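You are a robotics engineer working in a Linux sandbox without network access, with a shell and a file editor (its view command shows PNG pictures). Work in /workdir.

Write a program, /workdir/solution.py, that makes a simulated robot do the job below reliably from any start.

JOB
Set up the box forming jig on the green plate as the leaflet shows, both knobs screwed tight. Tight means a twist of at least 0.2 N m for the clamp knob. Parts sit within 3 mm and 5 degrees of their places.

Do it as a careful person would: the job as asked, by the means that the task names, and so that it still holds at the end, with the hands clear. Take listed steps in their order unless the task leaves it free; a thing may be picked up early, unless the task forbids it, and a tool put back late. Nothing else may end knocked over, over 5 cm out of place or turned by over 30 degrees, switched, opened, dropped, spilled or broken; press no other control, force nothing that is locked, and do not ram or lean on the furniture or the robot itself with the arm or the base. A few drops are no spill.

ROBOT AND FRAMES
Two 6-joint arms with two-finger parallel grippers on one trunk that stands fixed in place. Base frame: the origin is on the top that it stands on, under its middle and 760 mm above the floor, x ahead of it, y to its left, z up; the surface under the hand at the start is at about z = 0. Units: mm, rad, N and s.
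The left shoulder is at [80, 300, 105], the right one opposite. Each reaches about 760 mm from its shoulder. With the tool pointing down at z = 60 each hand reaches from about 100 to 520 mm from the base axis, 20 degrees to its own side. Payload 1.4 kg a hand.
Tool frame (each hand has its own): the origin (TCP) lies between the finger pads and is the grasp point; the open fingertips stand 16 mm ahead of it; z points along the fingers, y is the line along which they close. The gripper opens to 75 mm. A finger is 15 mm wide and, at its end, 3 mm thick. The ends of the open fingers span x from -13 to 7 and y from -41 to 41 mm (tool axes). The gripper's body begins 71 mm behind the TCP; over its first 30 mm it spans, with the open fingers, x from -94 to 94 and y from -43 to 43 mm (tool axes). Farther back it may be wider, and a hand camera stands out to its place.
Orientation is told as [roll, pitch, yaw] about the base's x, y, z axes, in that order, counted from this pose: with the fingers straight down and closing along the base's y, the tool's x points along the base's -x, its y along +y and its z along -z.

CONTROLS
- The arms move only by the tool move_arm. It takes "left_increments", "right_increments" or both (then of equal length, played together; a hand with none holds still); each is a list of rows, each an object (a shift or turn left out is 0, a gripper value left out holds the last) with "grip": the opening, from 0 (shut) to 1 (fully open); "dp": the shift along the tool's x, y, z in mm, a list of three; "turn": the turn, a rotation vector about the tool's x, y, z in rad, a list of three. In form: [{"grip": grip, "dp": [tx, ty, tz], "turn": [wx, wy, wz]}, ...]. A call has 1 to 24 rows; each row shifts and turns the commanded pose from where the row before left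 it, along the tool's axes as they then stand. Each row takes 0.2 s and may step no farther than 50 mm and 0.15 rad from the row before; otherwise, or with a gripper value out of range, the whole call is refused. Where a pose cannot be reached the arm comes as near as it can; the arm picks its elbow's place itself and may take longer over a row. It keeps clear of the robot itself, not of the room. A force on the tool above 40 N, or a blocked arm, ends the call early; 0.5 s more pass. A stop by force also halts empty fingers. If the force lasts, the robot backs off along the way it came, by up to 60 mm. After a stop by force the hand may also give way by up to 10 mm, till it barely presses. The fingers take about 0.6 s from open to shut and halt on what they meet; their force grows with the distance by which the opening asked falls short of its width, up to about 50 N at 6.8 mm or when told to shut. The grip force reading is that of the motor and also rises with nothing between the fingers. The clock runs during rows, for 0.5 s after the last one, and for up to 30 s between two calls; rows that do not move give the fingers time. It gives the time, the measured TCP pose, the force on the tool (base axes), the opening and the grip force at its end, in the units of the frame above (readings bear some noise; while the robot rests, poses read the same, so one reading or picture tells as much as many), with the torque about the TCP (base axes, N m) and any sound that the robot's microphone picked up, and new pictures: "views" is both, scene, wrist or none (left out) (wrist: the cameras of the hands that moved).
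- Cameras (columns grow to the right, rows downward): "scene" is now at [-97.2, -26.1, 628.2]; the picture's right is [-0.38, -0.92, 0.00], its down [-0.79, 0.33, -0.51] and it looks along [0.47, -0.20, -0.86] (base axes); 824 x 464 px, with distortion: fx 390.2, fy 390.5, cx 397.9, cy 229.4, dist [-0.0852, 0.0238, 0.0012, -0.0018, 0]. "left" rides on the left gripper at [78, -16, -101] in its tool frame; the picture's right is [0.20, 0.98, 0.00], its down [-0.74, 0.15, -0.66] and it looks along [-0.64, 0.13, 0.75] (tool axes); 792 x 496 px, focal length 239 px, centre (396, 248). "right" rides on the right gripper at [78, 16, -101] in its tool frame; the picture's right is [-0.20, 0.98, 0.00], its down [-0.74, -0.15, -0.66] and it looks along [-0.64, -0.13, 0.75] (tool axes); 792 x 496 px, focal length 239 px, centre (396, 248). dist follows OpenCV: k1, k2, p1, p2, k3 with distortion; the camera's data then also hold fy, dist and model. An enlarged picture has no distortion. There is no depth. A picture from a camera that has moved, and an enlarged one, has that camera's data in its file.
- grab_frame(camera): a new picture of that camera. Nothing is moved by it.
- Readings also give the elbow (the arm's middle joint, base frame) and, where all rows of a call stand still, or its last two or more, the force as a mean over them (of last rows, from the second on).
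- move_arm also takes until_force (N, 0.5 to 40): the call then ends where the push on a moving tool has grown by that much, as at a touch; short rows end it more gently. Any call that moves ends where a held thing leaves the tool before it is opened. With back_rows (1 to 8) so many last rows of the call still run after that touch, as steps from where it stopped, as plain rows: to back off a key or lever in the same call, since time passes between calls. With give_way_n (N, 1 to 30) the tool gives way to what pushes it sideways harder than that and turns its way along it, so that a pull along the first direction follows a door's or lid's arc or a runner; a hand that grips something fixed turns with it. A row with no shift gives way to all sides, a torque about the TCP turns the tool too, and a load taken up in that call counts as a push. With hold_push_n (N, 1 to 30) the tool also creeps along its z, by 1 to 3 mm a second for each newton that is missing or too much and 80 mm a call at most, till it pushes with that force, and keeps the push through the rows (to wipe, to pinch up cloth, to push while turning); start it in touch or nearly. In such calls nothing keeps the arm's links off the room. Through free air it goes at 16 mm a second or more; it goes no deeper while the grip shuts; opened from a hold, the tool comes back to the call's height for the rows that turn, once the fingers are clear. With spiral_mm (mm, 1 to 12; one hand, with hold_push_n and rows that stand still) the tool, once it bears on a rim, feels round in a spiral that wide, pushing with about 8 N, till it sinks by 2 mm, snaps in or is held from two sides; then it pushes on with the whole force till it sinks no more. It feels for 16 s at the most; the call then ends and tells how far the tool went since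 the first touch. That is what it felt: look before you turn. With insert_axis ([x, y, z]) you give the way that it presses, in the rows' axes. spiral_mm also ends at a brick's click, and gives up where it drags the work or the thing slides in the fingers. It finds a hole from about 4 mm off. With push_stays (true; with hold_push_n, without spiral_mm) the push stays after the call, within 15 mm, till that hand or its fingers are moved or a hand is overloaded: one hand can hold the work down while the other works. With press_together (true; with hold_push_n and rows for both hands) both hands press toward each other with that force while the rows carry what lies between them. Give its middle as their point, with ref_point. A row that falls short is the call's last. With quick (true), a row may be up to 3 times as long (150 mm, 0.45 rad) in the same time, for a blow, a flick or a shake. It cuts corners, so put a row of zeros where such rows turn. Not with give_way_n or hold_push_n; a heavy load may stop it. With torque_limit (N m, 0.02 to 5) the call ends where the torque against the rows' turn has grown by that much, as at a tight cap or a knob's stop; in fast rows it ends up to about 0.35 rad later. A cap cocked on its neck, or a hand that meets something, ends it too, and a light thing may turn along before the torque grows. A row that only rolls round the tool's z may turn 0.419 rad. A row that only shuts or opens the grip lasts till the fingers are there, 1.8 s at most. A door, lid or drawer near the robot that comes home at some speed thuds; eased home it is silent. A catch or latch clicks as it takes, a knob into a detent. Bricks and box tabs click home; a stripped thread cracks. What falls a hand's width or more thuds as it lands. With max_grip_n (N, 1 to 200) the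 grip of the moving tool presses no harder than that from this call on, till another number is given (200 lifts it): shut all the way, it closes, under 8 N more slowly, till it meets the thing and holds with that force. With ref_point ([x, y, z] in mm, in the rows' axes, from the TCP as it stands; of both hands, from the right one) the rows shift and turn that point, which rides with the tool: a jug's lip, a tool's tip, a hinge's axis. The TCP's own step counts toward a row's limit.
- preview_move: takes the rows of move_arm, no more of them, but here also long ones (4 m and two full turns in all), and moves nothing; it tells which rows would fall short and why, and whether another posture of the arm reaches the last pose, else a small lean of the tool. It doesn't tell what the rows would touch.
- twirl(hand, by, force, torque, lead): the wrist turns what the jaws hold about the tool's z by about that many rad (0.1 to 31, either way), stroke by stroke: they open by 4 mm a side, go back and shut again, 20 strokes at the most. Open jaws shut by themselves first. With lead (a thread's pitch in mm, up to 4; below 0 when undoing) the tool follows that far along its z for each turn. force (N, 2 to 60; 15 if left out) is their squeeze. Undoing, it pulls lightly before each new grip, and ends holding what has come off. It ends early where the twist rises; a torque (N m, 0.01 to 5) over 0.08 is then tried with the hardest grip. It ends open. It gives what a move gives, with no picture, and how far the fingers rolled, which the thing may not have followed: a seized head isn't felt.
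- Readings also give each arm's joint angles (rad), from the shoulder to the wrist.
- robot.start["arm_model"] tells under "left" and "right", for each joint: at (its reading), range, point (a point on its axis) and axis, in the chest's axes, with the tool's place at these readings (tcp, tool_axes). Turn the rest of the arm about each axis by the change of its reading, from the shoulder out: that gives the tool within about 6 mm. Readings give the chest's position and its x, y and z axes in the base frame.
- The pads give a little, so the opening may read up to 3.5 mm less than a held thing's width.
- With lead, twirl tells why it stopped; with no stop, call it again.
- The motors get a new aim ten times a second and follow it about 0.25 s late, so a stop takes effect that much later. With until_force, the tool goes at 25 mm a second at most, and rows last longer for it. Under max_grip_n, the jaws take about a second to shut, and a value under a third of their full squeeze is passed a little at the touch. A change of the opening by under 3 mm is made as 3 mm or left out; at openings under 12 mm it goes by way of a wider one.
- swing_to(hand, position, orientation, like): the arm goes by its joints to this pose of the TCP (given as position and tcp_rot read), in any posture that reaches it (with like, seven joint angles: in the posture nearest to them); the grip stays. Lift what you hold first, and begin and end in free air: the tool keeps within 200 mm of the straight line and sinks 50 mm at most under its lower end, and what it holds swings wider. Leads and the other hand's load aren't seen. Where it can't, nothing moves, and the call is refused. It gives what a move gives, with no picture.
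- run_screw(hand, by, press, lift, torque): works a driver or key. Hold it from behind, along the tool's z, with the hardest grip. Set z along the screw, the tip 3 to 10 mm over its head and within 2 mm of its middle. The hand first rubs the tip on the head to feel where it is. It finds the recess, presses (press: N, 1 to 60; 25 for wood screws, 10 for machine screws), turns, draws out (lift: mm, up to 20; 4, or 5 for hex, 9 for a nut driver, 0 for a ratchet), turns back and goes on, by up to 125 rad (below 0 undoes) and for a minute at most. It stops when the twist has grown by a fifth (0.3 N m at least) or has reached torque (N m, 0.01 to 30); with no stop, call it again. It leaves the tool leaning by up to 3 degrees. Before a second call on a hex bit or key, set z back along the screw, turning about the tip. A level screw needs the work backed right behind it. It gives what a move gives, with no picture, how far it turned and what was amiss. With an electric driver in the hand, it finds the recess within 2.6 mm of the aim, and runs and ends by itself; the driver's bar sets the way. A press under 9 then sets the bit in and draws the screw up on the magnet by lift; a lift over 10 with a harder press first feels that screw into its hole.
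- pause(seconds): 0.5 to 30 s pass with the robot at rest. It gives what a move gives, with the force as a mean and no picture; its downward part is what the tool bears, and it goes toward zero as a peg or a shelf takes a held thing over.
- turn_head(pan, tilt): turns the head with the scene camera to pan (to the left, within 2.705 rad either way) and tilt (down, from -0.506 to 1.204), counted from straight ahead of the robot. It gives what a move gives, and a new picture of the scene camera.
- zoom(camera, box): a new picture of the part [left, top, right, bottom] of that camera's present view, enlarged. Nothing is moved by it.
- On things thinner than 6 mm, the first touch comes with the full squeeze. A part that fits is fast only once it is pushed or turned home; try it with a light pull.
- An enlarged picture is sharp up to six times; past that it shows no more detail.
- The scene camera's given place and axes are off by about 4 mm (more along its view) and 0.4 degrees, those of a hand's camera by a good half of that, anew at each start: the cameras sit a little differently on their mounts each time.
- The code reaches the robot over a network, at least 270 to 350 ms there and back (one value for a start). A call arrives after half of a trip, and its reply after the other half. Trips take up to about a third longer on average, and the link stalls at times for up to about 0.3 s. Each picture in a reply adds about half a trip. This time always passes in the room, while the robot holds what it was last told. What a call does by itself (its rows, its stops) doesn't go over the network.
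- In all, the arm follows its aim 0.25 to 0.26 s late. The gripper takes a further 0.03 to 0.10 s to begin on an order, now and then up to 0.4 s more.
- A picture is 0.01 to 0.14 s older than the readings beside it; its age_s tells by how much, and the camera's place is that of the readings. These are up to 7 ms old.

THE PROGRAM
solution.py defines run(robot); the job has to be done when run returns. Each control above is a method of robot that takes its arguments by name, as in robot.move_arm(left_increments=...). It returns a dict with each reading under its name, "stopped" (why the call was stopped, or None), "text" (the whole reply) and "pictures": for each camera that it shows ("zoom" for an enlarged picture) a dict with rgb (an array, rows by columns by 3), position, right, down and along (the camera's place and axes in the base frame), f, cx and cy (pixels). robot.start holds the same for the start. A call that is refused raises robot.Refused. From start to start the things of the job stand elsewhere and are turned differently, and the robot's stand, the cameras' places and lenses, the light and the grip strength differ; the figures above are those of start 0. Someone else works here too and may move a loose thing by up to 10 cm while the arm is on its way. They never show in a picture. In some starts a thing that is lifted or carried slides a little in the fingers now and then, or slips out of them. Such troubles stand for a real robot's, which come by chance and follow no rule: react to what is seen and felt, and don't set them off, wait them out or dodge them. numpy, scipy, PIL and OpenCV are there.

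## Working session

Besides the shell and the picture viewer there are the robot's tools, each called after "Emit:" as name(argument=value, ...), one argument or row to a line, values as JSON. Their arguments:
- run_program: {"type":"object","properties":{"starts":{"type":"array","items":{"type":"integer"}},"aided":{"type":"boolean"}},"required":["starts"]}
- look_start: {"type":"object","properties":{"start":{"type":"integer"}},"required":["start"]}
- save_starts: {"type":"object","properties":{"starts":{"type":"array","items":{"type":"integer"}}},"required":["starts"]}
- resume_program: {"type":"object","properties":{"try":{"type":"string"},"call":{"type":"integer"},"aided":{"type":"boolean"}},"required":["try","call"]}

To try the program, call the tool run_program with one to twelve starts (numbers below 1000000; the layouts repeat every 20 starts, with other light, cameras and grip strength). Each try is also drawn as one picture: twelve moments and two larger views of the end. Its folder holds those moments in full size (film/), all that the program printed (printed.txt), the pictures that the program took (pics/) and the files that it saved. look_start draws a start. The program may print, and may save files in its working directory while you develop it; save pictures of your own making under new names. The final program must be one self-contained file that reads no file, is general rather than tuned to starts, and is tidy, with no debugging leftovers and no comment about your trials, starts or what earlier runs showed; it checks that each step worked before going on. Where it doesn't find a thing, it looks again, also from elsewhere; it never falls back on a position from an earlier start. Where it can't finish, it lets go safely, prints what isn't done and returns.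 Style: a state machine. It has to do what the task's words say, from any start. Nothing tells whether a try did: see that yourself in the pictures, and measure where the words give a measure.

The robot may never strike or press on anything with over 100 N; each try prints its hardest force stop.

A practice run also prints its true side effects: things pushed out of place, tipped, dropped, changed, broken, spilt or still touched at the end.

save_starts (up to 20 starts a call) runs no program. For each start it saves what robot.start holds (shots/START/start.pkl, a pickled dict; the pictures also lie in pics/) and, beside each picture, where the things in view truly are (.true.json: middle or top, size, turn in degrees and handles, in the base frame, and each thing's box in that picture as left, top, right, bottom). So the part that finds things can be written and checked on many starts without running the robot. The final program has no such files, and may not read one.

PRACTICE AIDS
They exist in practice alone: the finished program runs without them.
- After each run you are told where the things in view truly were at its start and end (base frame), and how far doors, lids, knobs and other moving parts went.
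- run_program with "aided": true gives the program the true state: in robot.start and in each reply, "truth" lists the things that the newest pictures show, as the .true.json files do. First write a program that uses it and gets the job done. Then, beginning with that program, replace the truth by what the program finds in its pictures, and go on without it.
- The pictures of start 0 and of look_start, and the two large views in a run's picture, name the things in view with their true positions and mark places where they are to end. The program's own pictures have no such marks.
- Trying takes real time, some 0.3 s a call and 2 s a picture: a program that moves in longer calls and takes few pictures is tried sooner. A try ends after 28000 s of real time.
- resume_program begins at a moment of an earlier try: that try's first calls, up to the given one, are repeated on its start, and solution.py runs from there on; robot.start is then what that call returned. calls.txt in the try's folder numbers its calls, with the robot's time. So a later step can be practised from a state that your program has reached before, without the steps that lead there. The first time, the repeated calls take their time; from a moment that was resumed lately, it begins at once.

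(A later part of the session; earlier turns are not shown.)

```bash
cd /workdir && cat src/e_motion.py src/f_find.py
```

```text
# ---------------------------------------------------------------- motion

class Setback(Exception):
    """A step did not go as planned."""


class Terrain:
    """A height map of the bench in steps of 1 mm, for keeping the hand and its load clear."""
    CORNER, SIZE = np.array([-150, -850]), (950, 1700)

    def __init__(self, bodies, low=None, floor=BOARD_TOP):
        """Boards may lie anywhere but close to the part low, which shows by its foot how high the ground is."""
        self.heights, self.widened = np.full(self.SIZE, floor, np.float32), {}
        if low is not None:
            corners = carry(low.pose, low.shape.corners)
            (x0, y0), (x1, y1) = self.cells(corners.min(0) - 35), self.cells(corners.max(0) + 35)
            self.heights[x0:x1, y0:y1] = np.clip(corners[:, 2].min(), 0, floor)
        for body in bodies:
            for planes, middle, radius, _ in body.shape.solids:
                normals = planes[:, :3] @ body.pose[:3, :3].T
                self.draw(normals, planes[:, 3] - normals @ body.pose[:3, 3], carry(body.pose, middle), radius)

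    def cells(self, points):
        return np.clip(np.round(points[..., :2] - self.CORNER).astype(int), 0, np.array(self.SIZE) - 1)

    def draw(self, normals, offsets, middle, radius):
        (x0, y0), (x1, y1) = self.cells(middle - radius), self.cells(middle + radius + 1)
        x, y = np.arange(x0, x1)[:, None] + self.CORNER[0], np.arange(y0, y1)[None] + self.CORNER[1]
        top, bottom = np.inf, -np.inf
        for (a, b, c), d in zip(normals, offsets):
            level = -(a * x + b * y + d) / (c if abs(c) > 1e-4 else 1e-4)
            top, bottom = (top, np.maximum(bottom, level)) if c < -1e-4 else (np.minimum(top, level), bottom)
        patch = self.heights[x0:x1, y0:y1]
        patch[:] = np.where(top > bottom, np.maximum(patch, top), patch)

    def gap(self, frames, points, margin):
        """For each pose: how high the points lie above whatever stands within the margin of them."""
        if margin not in self.widened:
            disc = cv2.getStructuringElement(cv2.MORPH_ELLIPSE, (2 * margin + 1,) * 2)
            self.widened[margin] = cv2.dilate(self.heights, disc)
        world = points @ np.swapaxes(frames[..., :3, :3], -1, -2) + frames[..., None, :3, 3]
        cells = self.cells(world)
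        return (world[..., 2] - self.widened[margin][cells[..., 0], cells[..., 1]]).min(-1)


class Arm:
    """Moves one hand. Poses are true ones. Each move adds to the motors' aim what the last reading still lacks."""
    SLACK, OPEN = 0.04, 75.0

    def __init__(self, robot, name):
        self.robot, self.name, self.chain = robot, name, Chain(robot.start, name)
        self.note(robot.start)
        read = read_pose(robot.start, name)
        self.model = Calibration(self.chain, inverse(read) @ Picture(robot.start['pictures'][name]).told)
        self.model.learn(self.model.hand, self.angles, read, spread(8, 8, 4, 4))
        self.outward = math.copysign(1, self.chain.foot[1])
        self.parked, self.load, self.shunned = False, None, []

    def note(self, reply):
        self.angles = self.chain.angles(read_pose(reply, self.name))
        self.width, self.torque = reply[self.name + '_grip_width'], reply[self.name + '_wrist_torque'][2]
        return reply

    @property
    def pose(self):
        return self.model.hand(self.angles)

    def body(self):
        """The arm as it stands, roughly."""
        shape, chain = Shape(), self.chain
        elbow = chain.shoulder + chain.upper * np.exp(-1j * self.angles[1])
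        end = elbow + chain.fore * np.exp(-1j * self.angles[1:3].sum())
        joints = [carry(flat(*chain.foot, -self.angles[0]), [p.real, 0, p.imag]) for p in (chain.shoulder, elbow, end)]
        for a, b in zip(joints, joints[1:]):
            shape.solid(np.concatenate([joint + circle(40, z, 8) for joint in (a, b) for z in (-25, 25)]))
        shape.solid(carry(self.pose, hand_points(self.width)))
        return Body(shape, np.eye(4))

    def picture(self):
        return Picture(self.robot.grab_frame(camera=self.name)['pictures'][self.name])

    def slack(self, frames):
        return self.chain.slack(self.model.angles(frames))

    def play(self, rows, **options):
        """Runs the rows and tells whether the torque limit ended them; any other stop is a setback."""
        self.parked = False
        for i in range(0, len(rows), 24):
            stopped = self.note(self.robot.move_arm(**{self.name + '_increments': rows[i:i + 24]}, **options))['stopped']
            if stopped and 'torque_limit' in options and 'torque' in stopped:
                return True
            if self.load and (self.width < self.load.width - 7 or 'left the tool' in (stopped or '')):
                self.load = None
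                raise Setback('the part has left the %s hand' % self.name)
            if stopped:
                raise Setback(stopped)
        return False

    def rows(self, legs, step):
        """Rows along legs of closely spaced motor angles; each leg begins and ends gently."""
        if any(np.isnan(leg).any() or self.chain.slack(leg[-1]) < min(-0.01, self.chain.slack(leg[0]) - 0.01) for leg in legs):
            raise Setback('the way is out of reach')
        rows, here = [], self.chain.frames(self.angles)
        for leg in legs:
            frames = self.chain.frames(leg)
            twists = np.array([difference(b, a) for a, b in zip(frames, frames[1:])])
            effort = np.maximum(np.linalg.norm(twists[:, :3], axis=1) / step, np.linalg.norm(twists[:, 3:], axis=1) / 0.13)
            effort = np.concatenate([[0], np.cumsum(effort + 1e-9)])
            paces = np.ones(math.ceil(effort[-1] + 1) if effort[-1] > 0.5 else 1)
            paces[[0, -1]] = 0.5
            marks = np.cumsum(paces) / paces.sum() * effort[-1]
            for frame in self.chain.frames(np.column_stack([np.interp(marks, effort, joint) for joint in leg.T])):
                move = inverse(here) @ frame
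                rows.append({'dp': move[:3, 3].tolist(), 'turn': rotation_vector(move[:3, :3]).tolist()})
                here = frame
        return rows

    def shift(self, target, step=20.0, **options):
        """Moves in a straight line."""
        here = self.pose
        frames = np.array([between(here, target, share) for share in np.linspace(0, 1, 30)])
        return self.play(self.rows([self.model.angles(frames)], step), **options)

    def nudge(self, height):
        """Raises or lowers the aim; the soft joints turn what the hand cannot follow into a push."""
        self.shift(raised(self.pose, height), 6.0)

    def settle(self, target, tolerance=0.8):
        """Corrects for the joints' friction and sag until the readings agree with the target."""
        for _ in range(6):
            gap = difference(target, self.pose)
            if length(gap[:2]) < tolerance and abs(gap[2]) < 1.5 * tolerance and length(gap[3:]) < tolerance * DEG:
                return
            self.shift(target)
        gap = difference(target, self.pose)
        if length(gap[:3]) > 6 or length(gap[3:]) > 5 * DEG:
            raise Setback('the %s hand does not reach its aim' % self.name)

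    def upward(self, frame, height):
        """Motor angles on the way up from a pose; the hand leans outward where it cannot point down."""
        lean = np.cross(frame[:3, 3] - self.chain.foot, UP)
        leans = np.array([nudged(frame, np.append([0, 0, 0], unit(lean) * angle)) for angle in np.arange(0, 0.9, 0.03)])
        frames = np.repeat(leans[None], 12, 0)
        frames[:, :, 2, 3] = np.linspace(frame[2, 3], max(height, frame[2, 3]), 12)[:, None]
        angles = self.model.angles(frames)
        slack = self.chain.slack(angles)
        slack = np.minimum(slack, min(self.SLACK, slack[0, 0]))
        return angles[np.arange(12), slack.argmax(1)]

    def travel(self, target, terrain):
        """Goes up, across and down to the target, as low as is clear for the hand and its load."""
        here, points = self.pose, hand_points(self.width)
        if self.load:
            points = np.concatenate([points, carry(self.load.pose, self.load.shape.points())])
        for height in np.arange(max(here[2, 3], target[2, 3]), 300, 12):
            up, down = self.upward(here, height), self.upward(target, height)[::-1]
            across = np.linspace(up[-1], down[0], 80)
            if terrain.gap(self.model.hand(across), points, 12).min() > 12:
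                break
        else:
            raise Setback('there is no clear way')
        self.play(self.rows([leg for leg in (up, across, down) if not np.abs(leg[-1] - leg[0]).max() < 0.003], 40.0))

    def grip(self, opening):
        self.play([{'grip': float(np.clip(opening / self.OPEN, 0, 1))}])

    def park(self, terrain):
        """Swings out to its own side, clear of the other arm and of the scene camera's view."""
        if not self.parked:
            swung = flat(*self.chain.foot, self.outward * 88 * DEG)
            self.travel(swung @ pose(rotation([0, -25 * DEG, 0]) @ DOWN, [390, 0, 190]), terrain)
            self.parked = True


# ---------------------------------------------------------------- finding things

def resting(turn, height):
    return pose(rotation(np.array(turn) * DEG), [0, 0, height])


# The ways in which each thing can lie on level ground; the first is the right way up.
RESTS = {'plate': [np.eye(4)], 'leaflet': [np.eye(4)], 'former': [np.eye(4)],
         'block': [np.eye(4), resting([0, 90, 0], 22), resting([63.64, -63.64, 0], 12.7)],
         'fence': [np.eye(4), resting([90, 0, 0], 15), resting([0, 90, 0], 58)],
         'knob': [np.eye(4), resting([0, 90, 0], 13.7), resting([180, 0, 0], 20.5)],
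         'stick': [np.eye(4), resting([0, 88.4, 0], 7.85)]}
SMALL = ('knob', 'stick')
BENCH = np.array([[60, -680], [560, 480]])


def nearest_rest(kind, frame):
    """The way of lying that comes nearest to this pose in the slope of the part's axis, and the angle between them."""
    rest = min(RESTS[kind], key=lambda rest: abs(tilt_of(frame) - tilt_of(rest)))
    return rest, abs(tilt_of(frame) - tilt_of(rest))


def doubt_of(kind, frame, *deviations):
    """The covariance of a part's pose; a knob's lobes may stand anywhere round its axis."""
    spin = np.append([0, 0, 0], frame[:3, 2]) * 13 * DEG * (kind == 'knob')
    return spread(*deviations) + np.outer(spin, spin)


class Finder:
    """Looks for things anywhere in a picture: by colour first, then by outline, then by an exact fit."""
    SURE, LIKELY = 0.6, {'plate': 0.4, 'leaflet': 0.4, 'block': 0.45, 'fence': 0.55, 'knob': 0.42, 'former': 0.5, 'stick': 0.5}

    def __init__(self, picture, camera):
        self.picture, self.camera = picture, camera
        self.colours, self.known = picture.colours().copy(), []
        self.random = np.random.default_rng(1)

    def explain(self, body, covers=False):
        """Leaves a body's own colours out of the search, or all that it covers above the height of a part."""
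        self.known.append(body)
        spots = body.shape.spots
        for planes, _, _, points in body.shape.solids:
            own = spots[(spots[:, :3] @ planes[:, :3].T + planes[:, 3]).max(1) < 1.5, 6]
            if covers and len(own):
                points = np.maximum(points, [-np.inf, -np.inf, 22])
            local = carry(inverse(self.camera.pose) @ body.pose, points)
            if local[:, 2].max() > 20:
                pixels = np.clip(self.picture.project(local[local[:, 2] > 10]), -2e4, 2e4)
                hull = cv2.convexHull(np.round(pixels / 2).astype(np.int32))
                for layer in range(len(COLOURS)) if covers else np.unique(own).astype(int):
                    cv2.fillConvexPoly(self.colours[layer], hull, 0)

    def cells(self, local):
        cells = (self.picture.project(local) / 2 + 0.5).astype(int)
        return np.clip(cells[..., 1], 0, self.colours.shape[1] - 1), np.clip(cells[..., 0], 0, self.colours.shape[2] - 1)

    def tint(self, shape, frames):
        """How well the spots of colour that face the camera match the picture, for each pose."""
        local = inverse(self.camera.pose) @ frames
        turn = np.swapaxes(local[:, :3, :3], 1, 2)
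        points = shape.spots[:, :3] @ turn + local[:, None, :3, 3]
        facing = np.clip(-((shape.spots[:, 3:6] @ turn) * unit(points)).sum(2), 0, 0.5)
        facing *= 0.3 + np.maximum(frames[:, 2, :3] @ shape.spots[:, 3:6].T, 0)
        match = self.colours[(shape.spots[:, 6].astype(int),) + self.cells(points)]
        return (match * facing).sum(1) / (facing.sum(1) + 1e-6)

    def halo(self, shape, frames):
        """How much of the shape's main colour lies just outside it, for each pose."""
        local = inverse(self.camera.pose) @ frames
        points = shape.outermost @ np.swapaxes(local[:, :3, :3], 1, 2) + local[:, None, :3, 3]
        ways = circle(1, 0, 14)
        outermost = (self.picture.project(points) @ ways[:, :2].T).argmax(1)
        around = np.take_along_axis(points, outermost[..., None], 1) + 6 * ways
        return self.colours[(shape.colour(),) + self.cells(around)].mean(1)

    def looks(self, shape, frames):
        batches = np.array_split(frames, len(frames) // 300 + 1)
        return np.concatenate([self.tint(shape, batch) * (1 - 0.7 * self.halo(shape, batch)) for batch in batches])

    def outline(self, shape, frames, blur):
        """How well the lines that face the camera lie on edges, for each pose."""
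        if not len(shape.lines):
            return np.ones(len(frames))
        lines = shape.lines[::len(shape.lines) // 110 + 1]
        local = inverse(self.camera.pose) @ frames
        turn = np.swapaxes(local[:, :3, :3], 1, 2)
        points = lines[:, :3] @ turn + local[:, None, :3, 3]
        facing = np.minimum(*(((lines[:, i:i + 3] @ turn) * points).sum(2) for i in (8, 11))) < 0
        way = self.picture.project(points + lines[:, 3:6] @ turn) - self.picture.project(points)
        bins = np.round(np.arctan2(way[..., 0], -way[..., 1]) / (math.pi / 8)).astype(int) % 8
        apart = self.picture.edge_distances(2)[(bins,) + self.cells(points)] / 2 * points[..., 2] / self.picture.f
        weight = facing * lines[:, 7]
        return (weight / (1 + (apart / blur) ** 2)).sum(1) / (weight.sum(1) + 1e-6)

    def guesses(self, shape, rest, ground, lean, count=20000):
        """Random poses that put a spot of the shape on a pixel of its colour."""
        colour = shape.colour()
        spots = carry(rest, shape.spots[shape.spots[:, 6] == colour, :3]) + UP * ground
        rows, columns = np.nonzero(self.colours[colour] > 0.5)
        rays = self.picture.rays(np.column_stack([columns, rows]) * 2) @ self.camera.pose[:3, :3].T
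        eye = self.camera.pose[:3, 3]
        places = eye[:2] + rays[:, :2] * (spots[:, 2].mean() - eye[2]) / np.minimum(rays[:, 2:], -1e-3)
        rays = rays[np.all((places > BENCH[0]) & (places < BENCH[1]), 1)]
        if not len(rays):
            return np.zeros((0, 4, 4))
        rays, spots = (table[self.random.integers(len(table), size=count)] for table in (rays, spots))
        yaws, leans = self.random.uniform(-math.pi, math.pi, count), self.random.normal(0, lean, (2, count))
        frames = spins(0, leans[0]) @ spins(1, leans[1]) @ spins(2, yaws)
        frames[:, :3, 3] = eye + rays * (spots[:, 2:] - eye[2]) / rays[:, 2:] \
            - np.einsum('nij,nj->ni', frames[:, :3, :3], spots - UP * ground)
        return frames @ rest

    def candidates(self, shape, rest, ground, lean, rocks, keep):
        """The best few poses near this way of lying. A thing that rocks may hang over an edge."""
        frames = self.guesses(shape, rest, ground, lean * rocks)
        frames = frames[np.argsort(-self.looks(shape, frames))[:5000]]
        size, middle = np.ptp(shape.corners, axis=0).max() / 2, np.append(shape.corners.mean(0), 1)

        def merit(poses, blur):
            leaning = 1 - poses[:, 2, :3] @ rest[2, :3]
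            outlines = [self.outline(shape, batch, blur) for batch in np.array_split(poses, len(poses) // 300 + 1)]
            return self.looks(shape, poses) * np.concatenate(outlines) * (1 - 0.8 * leaning)

        def leaders(poses, merits, count):
            chosen = []
            while len(chosen) < count and merits.max(initial=0) > 0.05:
                chosen.append(merits.argmax())
                near = np.linalg.norm((poses - poses[chosen[-1]]) @ middle, axis=1) < 0.4 * size
                alike = (poses[:, :3, :3] * poses[chosen[-1], :3, :3]).sum((1, 2)) > 2.5
                merits = np.where(near & alike, 0, merits)
            return poses[chosen]

        step = 2 + size / 10
        best = leaders(frames, merit(frames, step), 50)
        if not len(best):
            return best
        for _ in range(9):
            turn = min(step / size, 0.3)
            jitter = self.random.standard_normal((len(best), 30, 5)) * [step, step, turn * rocks, turn * rocks, turn]
            jitter *= np.linspace(0, 1.2, 30)[:, None]
            moves = spins(0, jitter[..., 2]) @ spins(1, jitter[..., 3]) @ spins(2, jitter[..., 4])
            centres = (best @ middle)[:, None, :3]
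            moves[..., :3, 3] = centres + jitter[..., :3] * [1, 1, 0] - (moves[..., :3, :3] @ centres[..., None])[..., 0]
            frames, step = moves @ best[:, None], max(0.75 * step, 1.0)
            merits = merit(frames.reshape(-1, 4, 4), step + 1).reshape(len(best), -1)
            best = frames[np.arange(len(best)), merits.argmax(1)]
        return leaders(best, merits.max(1), keep)

    def afloat(self, shape, frame, ground):
        """The pose moved along the line of sight until the shape no longer lies in what is under it."""
        way = unit(self.camera.pose[:3, 3] - frame[:3, 3])
        frames = np.array([pose(None, way * distance) @ frame for distance in range(0, 70, 3)])
        return frames[np.argmax(ground.gap(frames, shape.points(), 0) > -6)]

    def quality(self, kind, body, fit):
        """How sure a fit is. A small part's outline allows more than one tilt, so a level one counts for more."""
        support, seen = fit.support(body)
        odd = min(nearest_rest(kind, body.pose)[1] / (20 * DEG), 1) if kind in SMALL else 0
        return support * seen / (seen + 6) * math.sqrt(self.looks(body.shape, body.pose[None])[0]) * (1 - 0.2 * odd)

    def find(self, kind, count, shape=None, ground=None, ghosts=()):
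        """The poses of up to count things of this kind, the surest first. Loose things come with their ground."""
        shape, loose, fits, chosen = shape or SHAPES[kind], ground is not None, [], []
        attempts = [(rest, lean * DEG) for leans in ((0, 11), (16,)) for rest in RESTS[kind] for lean in leans]
        for number, (rest, lean) in enumerate(attempts, 1):
            rocks = loose and (lean > 0 or kind not in SMALL)
            for frame in self.candidates(shape, rest, 6 * loose, lean, rocks, 3 * (count - len(chosen)) + 2):
                body = Body(shape, self.afloat(shape, frame, ground) if loose else frame)
                doubt = doubt_of(kind, frame, 3, 4, 5 if rocks else 0.3, 8) if loose else spread(10, 0.1, 0.02, 2)
                fit = Fit([(self.picture, self.camera)], [body], {body: doubt}, self.known).solve(2 if loose else 5)
                if all(length(body.pose[:3, 3] - ghost) > 15 for ghost in ghosts):
                    fits.append((body, fit))
            while fits and len(chosen) < count:
                qualities = [self.quality(kind, *entry) for entry in fits]
                if max(qualities) < (self.SURE if number < len(attempts) else self.LIKELY[kind]):
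                    break
                chosen.append(fits.pop(int(np.argmax(qualities)))[0])
                chosen[-1].quality = max(qualities)
                self.explain(chosen[-1])
            if len(chosen) == count:
                break
        self.qualities = [body.quality for body in chosen]
        self.rejected = sorted(self.quality(kind, *entry) for entry in fits)[-1:]
        return [body.pose for body in chosen]
```

```bash
cd /workdir && cat src/g_plan.py src/h_bench.py
```

```text
# ---------------------------------------------------------------- choosing grasps

X, Y = np.eye(3)[:2]
# Middle between the jaws, line along which they close, width, how far that middle lies ahead of the TCP, cost.
PINCHES = {'block': [((0, 13, 15), X, 44, 10, 0), ((13, 0, 15), Y, 44, 10, 0), ((-10, 13, 15), Y, 18, 10, 1),
                     ((13, -10, 15), X, 18, 10, 1), ((-8, 13, 15), UP, 30, 10, 1), ((13, -8, 15), UP, 30, 10, 1),
                     ((13, 13, 15), UP, 30, 10, 1)],
           'fence': [((0, 0, 12), Y, 30, 9, 0), ((25, 0, 12), Y, 30, 9, 2), ((0, 0, 12), UP, 24, 9, 0),
                     ((25, 0, 12), UP, 24, 9, 2)],
           'knob': [((0, 0, 14), Y, 26, 6.5, 0)],
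           'former': [((0, 0, 35), Y, 20, 6, 0)],
           'stick': [((0, 0, 86), Y, 21, 9, 0), ((0, 0, 58), Y, 16, 9, 1)]}
# In how many turns about its upright axis a part looks and works the same.
SYMMETRY = {'block': 1, 'fence': 2, 'knob': 24, 'former': 2, 'stick': 24}
PLAY, LIFT = 11.0, 40.0


def lift_for(shape, frame, tools):
    """How far the hand has to rise from a grasp to be clear of the part."""
    return np.maximum(LIFT, carry(frame, shape.corners)[:, 2].max() + 24 - tools[..., 2, 3])


class Grasps:
    """All the ways to take one kind of part: poses of the tool in the part's frame, with widths and costs."""

    def __init__(self, kind):
        self.shape, rows = SHAPES[kind], {}
        self.turns = spins(2, np.arange(SYMMETRY[kind]) * 2 * math.pi / SYMMETRY[kind])
        for pinch, (point, axis, width, depth, cost) in enumerate(PINCHES[kind]):
            first, hand = X if axis is UP else UP, hand_points(width + 6)
            for pitch, side, shallower in itertools.product(range(0, 360, 15), (-1, 1), (0, 4)):
                along = rotation(axis * pitch * DEG) @ first
                frame = pose(np.column_stack([np.cross(side * axis, along), side * axis, along]),
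                             point - along * (depth + shallower))
                points = carry(frame, hand)
                if all((points @ planes[:, :3].T + planes[:, 3]).max(1).min() > 2 for planes, *_ in self.shape.solids):
                    rows[pitch, pinch, side, shallower] = frame, width, cost / 2 + shallower / 4
        self.frames, self.widths, self.base = (np.array(column) for column in zip(*rows.values()))
        index = {key: i for i, key in enumerate(rows)}
        self.neighbours = np.array([[index.get(((key[0] + step) % 360, *key[1:]), i) for step in (0, -15, 15)]
                                    for key, i in index.items()])

    def costs(self, arm, frame, terrain, twist=0.0):
        """For each turn of the part at this pose and each grasp, the cost to this arm; infinite where it cannot be made.

        With a twist, the hand has to point down and be able to turn that far clockwise.
        """
        tools = (frame @ self.turns)[:, None] @ self.frames
        steep = np.arccos(np.clip(-tools[..., 2, 2], -1, 1))
        costs, fair = np.full(steep.shape, np.inf), steep < (5 if twist else 65) * DEG
        lifted, twisted = tools[fair], tools[fair] @ flat(0, 0, 0, twist)
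        lifted[:, 2, 3] += lift_for(self.shape, frame, lifted)
        slack = np.zeros(steep.shape)
        slack[fair] = np.min([arm.slack(each) for each in (tools[fair], lifted, twisted)], 0)
        for width in np.unique(self.widths):
            chosen, points = (slack > 0.06) & (self.widths == width), hand_points(width + PLAY)
            fingers, body = points[points[:, 2] > -40], points[points[:, 2] <= -40]
            tight = np.minimum(terrain.gap(tools[chosen], fingers, 2), terrain.gap(tools[chosen], body, 6) - 4)
            roomy = np.minimum(terrain.gap(tools[chosen], fingers, 6), terrain.gap(tools[chosen], body, 15) / 6)
            costs[chosen] = 3 * np.clip(1 - slack[chosen] / 0.25, 0, 1) + 0.7 * np.clip(3.5 - roomy, 0, 3.5) \
                + np.where(tight > 1.0, 0, np.inf)
        for tool in arm.shunned:
            near = np.linalg.norm(tools[..., :3, 3] - tool[:3, 3], axis=-1) < 12
            costs += 3 * (near & ((tools * tool)[..., :3, :3].sum((2, 3)) > 2.95))
        return costs + self.base + (steep / (30 * DEG)) ** 2


GRASPS = {kind: Grasps(kind) for kind in PINCHES}


class Transfer:
    """One carrying of a part: by which arm, in which grasp, to which pose, and to which slot of the jig if to any.

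    The hand lets go at the target; a part that is let go aslant tips over to the outcome.
    """

    def __init__(self, cost, part, arm, grasp, width, target, outcome, slot):
        self.cost, self.part, self.arm, self.grasp, self.width = cost, part, arm, grasp, width
        self.target, self.outcome, self.slot, self.source = target, outcome, slot, part.pose
        self.tries, self.aside = 0, np.zeros(3)

    @property
    def entry(self):
        """The height above the target at which the part is lined up; a stick may have to clear its cup."""
        return self.slot.entry if self.slot else 22 if self.part.kind == 'stick' else 10

    def hover(self, frame):
        tool = frame @ self.grasp
        return raised(tool, lift_for(self.part.shape, frame, tool))


def first_transfer(part, places, arms, source, terrain):
    """The first carrying on the cheapest way to a slot. Places are pairs of a pose and its slot, or None for a stage."""
    grasps, regrip = GRASPS[part.kind], 8.0
    putting = np.array([[grasps.costs(arm, frame, terrain, slot.twist if slot else 0) for arm in arms]
                        for frame, slot in places])
    taking = np.array([grasps.costs(arm, part.pose, source) for arm in arms])
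    for arm, costs in zip(arms, taking):
        alike = ((part.pose @ grasps.turns)[:, None] @ grasps.frames * arm.pose)[..., :3, :3].sum((2, 3))
        costs += 0.6 if arm.parked else 0.15 * np.arccos(np.clip((alike - 1) / 2, -1, 1))
    table = putting.min(2)
    squat = [not slot and np.ptp(carry(frame, grasps.shape.corners)[:, 2]) < 45 for frame, slot in places]
    tipping = table[:, :, grasps.neighbours] + np.where(np.array(squat)[:, None, None, None], [0, 3, 3], [0, np.inf, np.inf])
    letting = tipping.min(3)
    rest = np.array([0.0 if slot else np.inf for _, slot in places])
    for _ in range(4):
        rest = np.minimum(rest, regrip + (table + (letting + rest[:, None, None]).min(0)).min((1, 2)))
    totals = taking.min(1) + letting + rest[:, None, None]
    place, hand, i = np.unravel_index(totals.argmin(), totals.shape)
    j = grasps.neighbours[i, tipping[place, hand, i].argmin()]
    taken, put = grasps.turns[taking[hand, :, i].argmin()], grasps.turns[putting[place, hand, :, j].argmin()]
    frame, slot = places[place]
    grasp, outcome = taken @ grasps.frames[i], frame @ put @ inverse(taken)
    target = frame @ put @ grasps.frames[j] @ inverse(grasp)
    lowest = [carry(each, grasps.shape.corners)[:, 2].min() for each in (outcome, target)]
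    return Transfer(totals[place, hand, i], part, arms[hand], grasp, grasps.widths[i], raised(target, lowest[0] - lowest[1]),
                    outcome, slot)


def widest_stroke(arms, centre, terrain):
    """The arm, the first yaw and the span of the best clockwise stroke of a hand that points down at this point."""
    yaws, options = np.arange(72) * 5 * DEG, []
    tools = pose(None, centre) @ spins(2, yaws) @ pose(DOWN)
    for arm in arms:
        slack = np.minimum(arm.slack(tools), arm.slack(pose(None, UP * 25) @ tools))
        slack[terrain.gap(tools, hand_points(42), 2) < 0.5] = -1
        for steps in (32, 24, 16):
            least = np.min([np.roll(slack, i) for i in range(steps + 1)], 0)
            if least.max() > 0.05:
                options.append((steps + 5 * min(least.max(), 0.4) - 2 * arm.parked, arm, yaws[least.argmax()], steps * 5 * DEG))
    if not options:
        raise Setback('no hand can turn the knob')
    return max(options, key=lambda option: option[0])[1:]


# ---------------------------------------------------------------- what is where

class Part(Body):
    """A part is trusted once a hand's camera has shown it clearly."""

    def __init__(self, kind, frame):
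        super().__init__(SHAPES[kind], frame)
        self.kind, self.doubt, self.trusted = kind, None, False

    def level(self):
        """A small part's tilt is hard to see: where it is slight, the part is taken to lie level. Tells whether it does."""
        rest, angle = nearest_rest(self.kind, self.pose)
        if self.kind not in SMALL or angle > 4 * DEG:
            return False
        middle, excess = self.shape.corners.mean(0), tilt_of(self.pose) - tilt_of(rest)
        turned = rotation(unit(np.cross(self.pose[:3, 2], UP)) * excess) @ self.pose[:3, :3]
        self.pose = pose(turned, carry(self.pose, middle) - turned @ middle)
        return True

    def loosen(self, xy, z, tilt, yaw):
        """Sets how far the pose may be off, in mm and degrees."""
        tilt = min(tilt, 1) if self.level() else tilt
        self.doubt = doubt_of(self.kind, self.pose, xy, z, tilt, yaw)


class Load(Body):
    """A part in a hand, with poses in the tool's frame: as it was taken, and as it was last seen."""

    def __init__(self, part, frame, width):
        super().__init__(part.shape, frame)
        self.kind, self.taken, self.width = part.kind, frame, width


class Slot:
    """A place in the jig, in the plate's frame. A part enters it at this height above its seat, a knob with a twist."""

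    def __init__(self, kind, frame, entry, twist=0.0):
        self.kind, self.frame, self.entry, self.twist = kind, frame, entry, twist
        self.part, self.done, self.queried = None, False, False

    def holds(self, plate, part):
        """Whether the part is on its pins, in its pocket or on its thread; nothing else could be so near its seat."""
        local = inverse(plate.pose @ self.frame) @ part.pose
        turned = 0 if self.kind in SMALL else wrap(yaw_of(local), 2 * math.pi / SYMMETRY[self.kind])
        aside, height, tilt = (4, self.entry + 4, 12) if self.twist else (7, 7, 5)
        return part.kind == self.kind and length(local[:2, 3]) < aside and -7 < local[2, 3] < height \
            and tilt_of(local) < tilt * DEG and abs(turned) < 4 * DEG

    def take(self, plate, part):
        """Books the part as being in this slot, with the pose that the slot forces on it."""
        seat = plate.pose @ self.frame
        local = inverse(seat) @ part.pose
        turned = yaw_of(local) if self.twist else 0
        shift = {'knob': UP * max(local[2, 3], 0), 'former': np.clip(local[:3, 3], -2, 2) * [1, 1, 0]}.get(self.kind, 0 * UP)
        part.pose, self.part, self.done = seat @ flat(*shift, turned), part, not self.twist


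def leaflet_slots():
    """The places of the parts, in the leaflet's order."""
    corners = ((87, 52), (-87, 52), (-87, -52), (87, -52))
    return [*(Slot('block', flat(*xy, PLATE_TOP, i * math.pi / 2), PIN_TOP - PLATE_TOP) for i, xy in enumerate(corners)),
            *(Slot('fence', flat(*xy, PLATE_TOP), STUD_TOP - PLATE_TOP) for xy in STUDS),
            *(Slot('knob', flat(*xy, PLATE_TOP + FENCE_TOP), STUD_TOP - PLATE_TOP - FENCE_TOP, 0.9) for xy in STUDS),
            Slot('former', flat(0, 0, PLATE_TOP), BLOCK_TOP),
            Slot('stick', flat(*SOCKET, PLATE_TOP), SOCKET_TOP - PLATE_TOP)]


def enlarged(robot, camera, whole, points, factor):
    """Enlarged parts of a camera's present view, round points that are given in the camera's frame."""
    half = whole.size / (2 * factor)
    middles = np.clip(whole.project(np.asarray(points)), half, whole.size - half)
    return [robot.zoom(camera=camera, box=np.concatenate([middle - half, middle + half]).tolist())['pictures']['zoom']
            for middle in middles]


class View:
    """A picture from a hand's camera, with an enlarged part where it looks at something small."""

    def __init__(self, arm, focus):
        lens = arm.model.lens()
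        self.arm, self.camera, self.pictures = arm, Body(None, arm.model.camera(arm.angles)), [arm.picture()]
        self.riders, self.fit, self.mapping = [Body(hand_shape(arm.width), inverse(lens))], None, np.eye(4)
        subject, eye = (arm.load, lens) if arm.load else (focus, self.camera.pose)
        if subject and subject.kind in SMALL:
            middle = carry(inverse(eye) @ subject.pose, subject.shape.corners.mean(0))
            factor = 4 if subject.kind == 'knob' else 2.5
            self.pictures += map(Picture, enlarged(arm.robot, arm.name, self.pictures[0], [middle], factor))
        if arm.load:
            self.examine(arm.load, Body(None, lens))
            self.riders.append(Body(arm.load.shape, inverse(lens) @ arm.load.pose))

    def examine(self, load, lens):
        """Finds how the part lies in the hand, first near to how it was taken."""
        pitch, roll = {'knob': (0.7, 5), 'former': (0.8, 0.7)}.get(load.kind, (3, 1.2))
        fits = []
        for slide, swing in ((2.5, pitch), (7, 12)):
            body = Body(load.shape, load.taken)
            doubt = np.diag(np.array([slide, 1.2, slide, 0.7 * DEG, swing * DEG, roll * DEG]) ** 2)
            fit = Fit([(self.pictures[-1], lens)], [body], {body: levered(doubt, load.taken[:3, 3])}, (), self.riders)
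            fits.append((fit.solve().support()[0] - 0.1 * len(fits), body.pose, fit))
            if fits[0][0] > 0.68:
                break
        self.grasp_support, load.pose, self.held = max(fits, key=lambda entry: entry[0])

    def shows(self, body, least=0.47):
        support, seen = self.fit.support(body)
        return support > least and seen > 15

    def confirms(self, part):
        """A part that has been moved may still match in half of its lines, so more is asked of it here."""
        return self.shows(part, 0.47 if part.trusted else 0.54 if part.kind == 'knob' else 0.6)

    def misses(self, *bodies):
        support, seen = self.fit.support(*bodies)
        return support < 0.3 and seen > 50


class Bench:
    """The plate, the parts and the obstacles as they were last seen."""
    HEAD_VIEWS = ((-0.3, 1.0, [(280, 130), (280, -150), (280, -430)]),
                  (0.35, 1.0, [(200, 330), (420, 280), (150, 90), (400, 0)]),
                  (-0.8, 0.95, [(200, -580), (440, -520), (150, -200), (420, -250)]))

    def __init__(self, robot, arms):
        self.robot, self.arms = robot, arms
        self.slots, self.loose, self.plate, self.ghosts, self.spare = leaflet_slots(), [], None, [], []
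        self.fixed = [Body(stand_shape([arm.chain.foot for arm in arms]), np.eye(4))]

    def jig(self):
        return [self.plate] + [slot.part for slot in self.slots if slot.part] if self.plate else []

    def whole_jig(self):
        shape = Shape()
        for body in self.jig():
            shape.join(body.shape, inverse(self.plate.pose) @ body.pose)
        return Body(shape, self.plate.pose)

    def move_jig(self, frame):
        change = frame @ inverse(self.plate.pose)
        for body in self.jig():
            body.pose = change @ body.pose

    def check_jig(self, view):
        """Each seated part that a hand's camera does not show is reason, once, for a new look from the head."""
        for slot in self.slots:
            if slot.part and not slot.queried and view.misses(slot.part):
                slot.queried = True
                raise Setback('a %s is not seen in its place' % slot.kind)

    def terrain(self, without=None, low=None):
        return Terrain([body for body in self.fixed + self.jig() + self.loose if body is not without], low)

    def vacate(self, part):
        """Books a part as taken. Where the former lay, there is room for other parts."""
        self.loose.remove(part)
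        if part.kind == 'former' and not self.spare:
            self.spare = [flat(*part.pose[:2, 3], BOARD_TOP * (part.pose[2, 3] > BOARD_TOP / 2))]

    def stages(self, part, terrain):
        """Poses in which a part may be put down to be gripped anew: on the plate's middle or where the former lay."""
        sites = [self.plate.pose @ flat(x, 0, PLATE_TOP) for x in (0, -45, 45)] + self.spare
        rests, middle = RESTS[part.kind][part.kind == 'stick':], part.shape.corners.mean(0)
        frames = [site @ flat(0, 0, 0, yaw) @ flat(*-carry(rest, middle)[:2]) @ rest
                  for site, rest, yaw in itertools.product(sites, rests, np.arange(12) * 30 * DEG)]
        return [frame for frame in frames if terrain.gap(raised(frame, 2), part.shape.points(), 7) > 0]

    def missing(self, kind):
        return sum(slot.kind == kind and not slot.part for slot in self.slots) - sum(part.kind == kind for part in self.loose)

    def scene(self, number):
        """A finder for a large picture from the head."""
        pan, tilt, aims = self.HEAD_VIEWS[number % len(self.HEAD_VIEWS)]
        overview = self.robot.turn_head(pan=pan, tilt=tilt)['pictures']['scene']
        whole = Picture(overview)
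        aims = carry(inverse(whole.told), [(x, y, BOARD_TOP) for x, y in aims])
        picture = mosaic(overview, enlarged(self.robot, 'scene', whole, aims, 2.45))
        finder = Finder(picture, Body(None, picture.told))
        for body in self.fixed + [arm.body() for arm in self.arms]:
            finder.explain(body, covers=True)
        return finder

    def find_jig(self, finder):
        """Finds the plate with what it holds; as it lies flat, it also corrects the camera's pose."""
        views = [(finder.picture, finder.camera)]
        jig = self.whole_jig() if self.plate else Body(SHAPES['plate'], None)
        if not self.plate or Fit(views, [jig], {jig: spread(6, 2, 0.2, 2)}, finder.known).solve().support()[0] < 0.45:
            found = finder.find('plate', 1, jig.shape)
            if not found:
                return False
            jig.pose = found[0]
            finder.known.pop()
        jig.pose = flat(*jig.pose[:2, 3], 0, yaw_of(jig.pose))
        Fit(views, [jig], {finder.camera: spread(4, 6, 0.4, 0.4), jig: spread(10, 0.05, 0.01, 2)}, finder.known).solve(0)
        self.plate = self.plate or Body(SHAPES['plate'], jig.pose)
        self.move_jig(jig.pose)
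        return True

    def survey(self, number):
        """Looks at everything anew from the head, with the arms out of the way."""
        finder = self.scene(number)
        if not self.find_jig(finder):
            raise Setback('the plate is not in sight')
        if len(self.fixed) == 1:
            self.fixed += [Body(SHAPES['leaflet'], frame) for frame in finder.find('leaflet', 1)]
            finder.explain(self.fixed[-1], covers=True)
        self.check_slots(finder)
        self.loose = []
        self.spot(finder, self.ghosts)

    def check_slots(self, finder):
        """Clears the slots whose parts are gone, and books parts that sit in the slots next to be filled."""
        views, seated = [(finder.picture, finder.camera)], [slot for slot in self.slots if slot.part]
        if seated:
            doubts = {slot.part: spread(0.3, 0.3, 0.1, 0.3) for slot in seated}
            self.check = fit = Fit(views, self.jig(), doubts, finder.known).solve(0)
            for slot in seated:
                support, seen = fit.support(slot.part)
                if support < 0.3 and seen > 20:
                    slot.part, slot.done = None, False
        empty = [slot for slot in self.slots if not slot.part]
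        for slot in [slot for slot in empty if slot.kind == empty[0].kind]:
            part = Part(slot.kind, raised(self.plate.pose @ slot.frame, slot.entry * bool(slot.twist) / 2))
            part.loosen(*{'knob': (0.5, 2, 1), 'former': (1.5, 0.3, 0.2), 'stick': (0.3, 0.3, 1)}.get(slot.kind, (0.4, 0.3, 0.2)), 0.5)
            fit = Fit(views, [part], {part: part.doubt}, finder.known + self.jig()).solve()
            slot.quality = finder.quality(slot.kind, part, fit), fit.support()[0]
            if finder.quality(slot.kind, part, fit) > 0.5 and slot.holds(self.plate, part):
                slot.take(self.plate, part)

    def spot(self, finder, ghosts=()):
        """Looks for the parts that are missing."""
        for body in self.jig() + self.loose:
            finder.explain(body)
        ground = Terrain(self.jig(), floor=0)
        for kind in ('former', 'stick', 'block', 'fence', 'knob'):
            if self.missing(kind) > 0:
                for frame in finder.find(kind, self.missing(kind), None, ground, ghosts):
                    part = Part(kind, frame)
                    part.loosen(3, 2, 4, 4)
                    sight = np.append(unit(finder.camera.pose[:3, 3] - frame[:3, 3]) * 5, [0, 0, 0])
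                    part.doubt += np.outer(sight, sight)
                    self.loose.append(part)
                    self.loose[-1].quality = finder.qualities.pop(0)

    def spot_in(self, view):
        if any(self.missing(kind) > 0 for kind in PINCHES):
            finder = Finder(view.pictures[0], view.camera)
            for body in self.fixed + [Body(rider.shape, view.camera.pose @ rider.pose) for rider in view.riders]:
                finder.explain(body, covers=True)
            self.spot(finder, self.ghosts)

    def find_again(self, view, part):
        """Gives up a loose part's pose and looks for it all over a hand's view."""
        self.loose.remove(part)
        missing = self.missing(part.kind)
        self.spot_in(view)
        return self.missing(part.kind) < missing

    def look(self, arm, focus=None):
        """Fits what a hand's camera shows. The view's mapping leads from the bench's poses to where that arm finds them."""
        view = View(arm, focus)
        camera, views = view.camera, [(picture, view.camera) for picture in view.pictures]
        near = [part for part in self.loose if length(part.pose[:3, 3] - arm.pose[:3, 3]) < 200 or part is focus]
        bodies, others = self.jig() + near, [part for part in self.loose if part not in near]
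        doubts = {camera: arm.model.camera_doubt(arm.angles)}
        rough = Fit(views[:1], self.jig(), dict(doubts), self.loose, view.riders)
        doubts.update({part: part.doubt for part in near})
        doubts.update({part: spread(0.5, 0.2, 0.2, 0.7) for part in self.jig()[1:] if part is not focus})
        if focus:
            doubts[focus] = focus.doubt
        view.fit = Fit(views, bodies, doubts, others, view.riders)
        support, seen = rough.solve().support()
        if support < 0.45 or seen < 40:
            camera.pose = rough.origin[0]
        for part in near + [focus] * (focus not in near + [None]):
            blockers = [body for body in bodies if body is not part]
            Fit(views[-1:] if part is focus else views[:1], [part], {part: part.doubt}, blockers, view.riders).solve()
        view.fit.solve(0)
        if view.shows(self.plate) and view.fit.support(self.plate)[1] > 60:
            arm.model.learn(arm.model.camera, arm.angles, camera.pose, view.fit.covariance(camera))
        for body, origin in zip(view.fit.free[1:], view.fit.origin[1:]):
            if not view.shows(body):
                body.pose = origin
        if focus:
            focus.level()
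        view.mapping = arm.model.camera(arm.angles) @ inverse(camera.pose)
        return view
```

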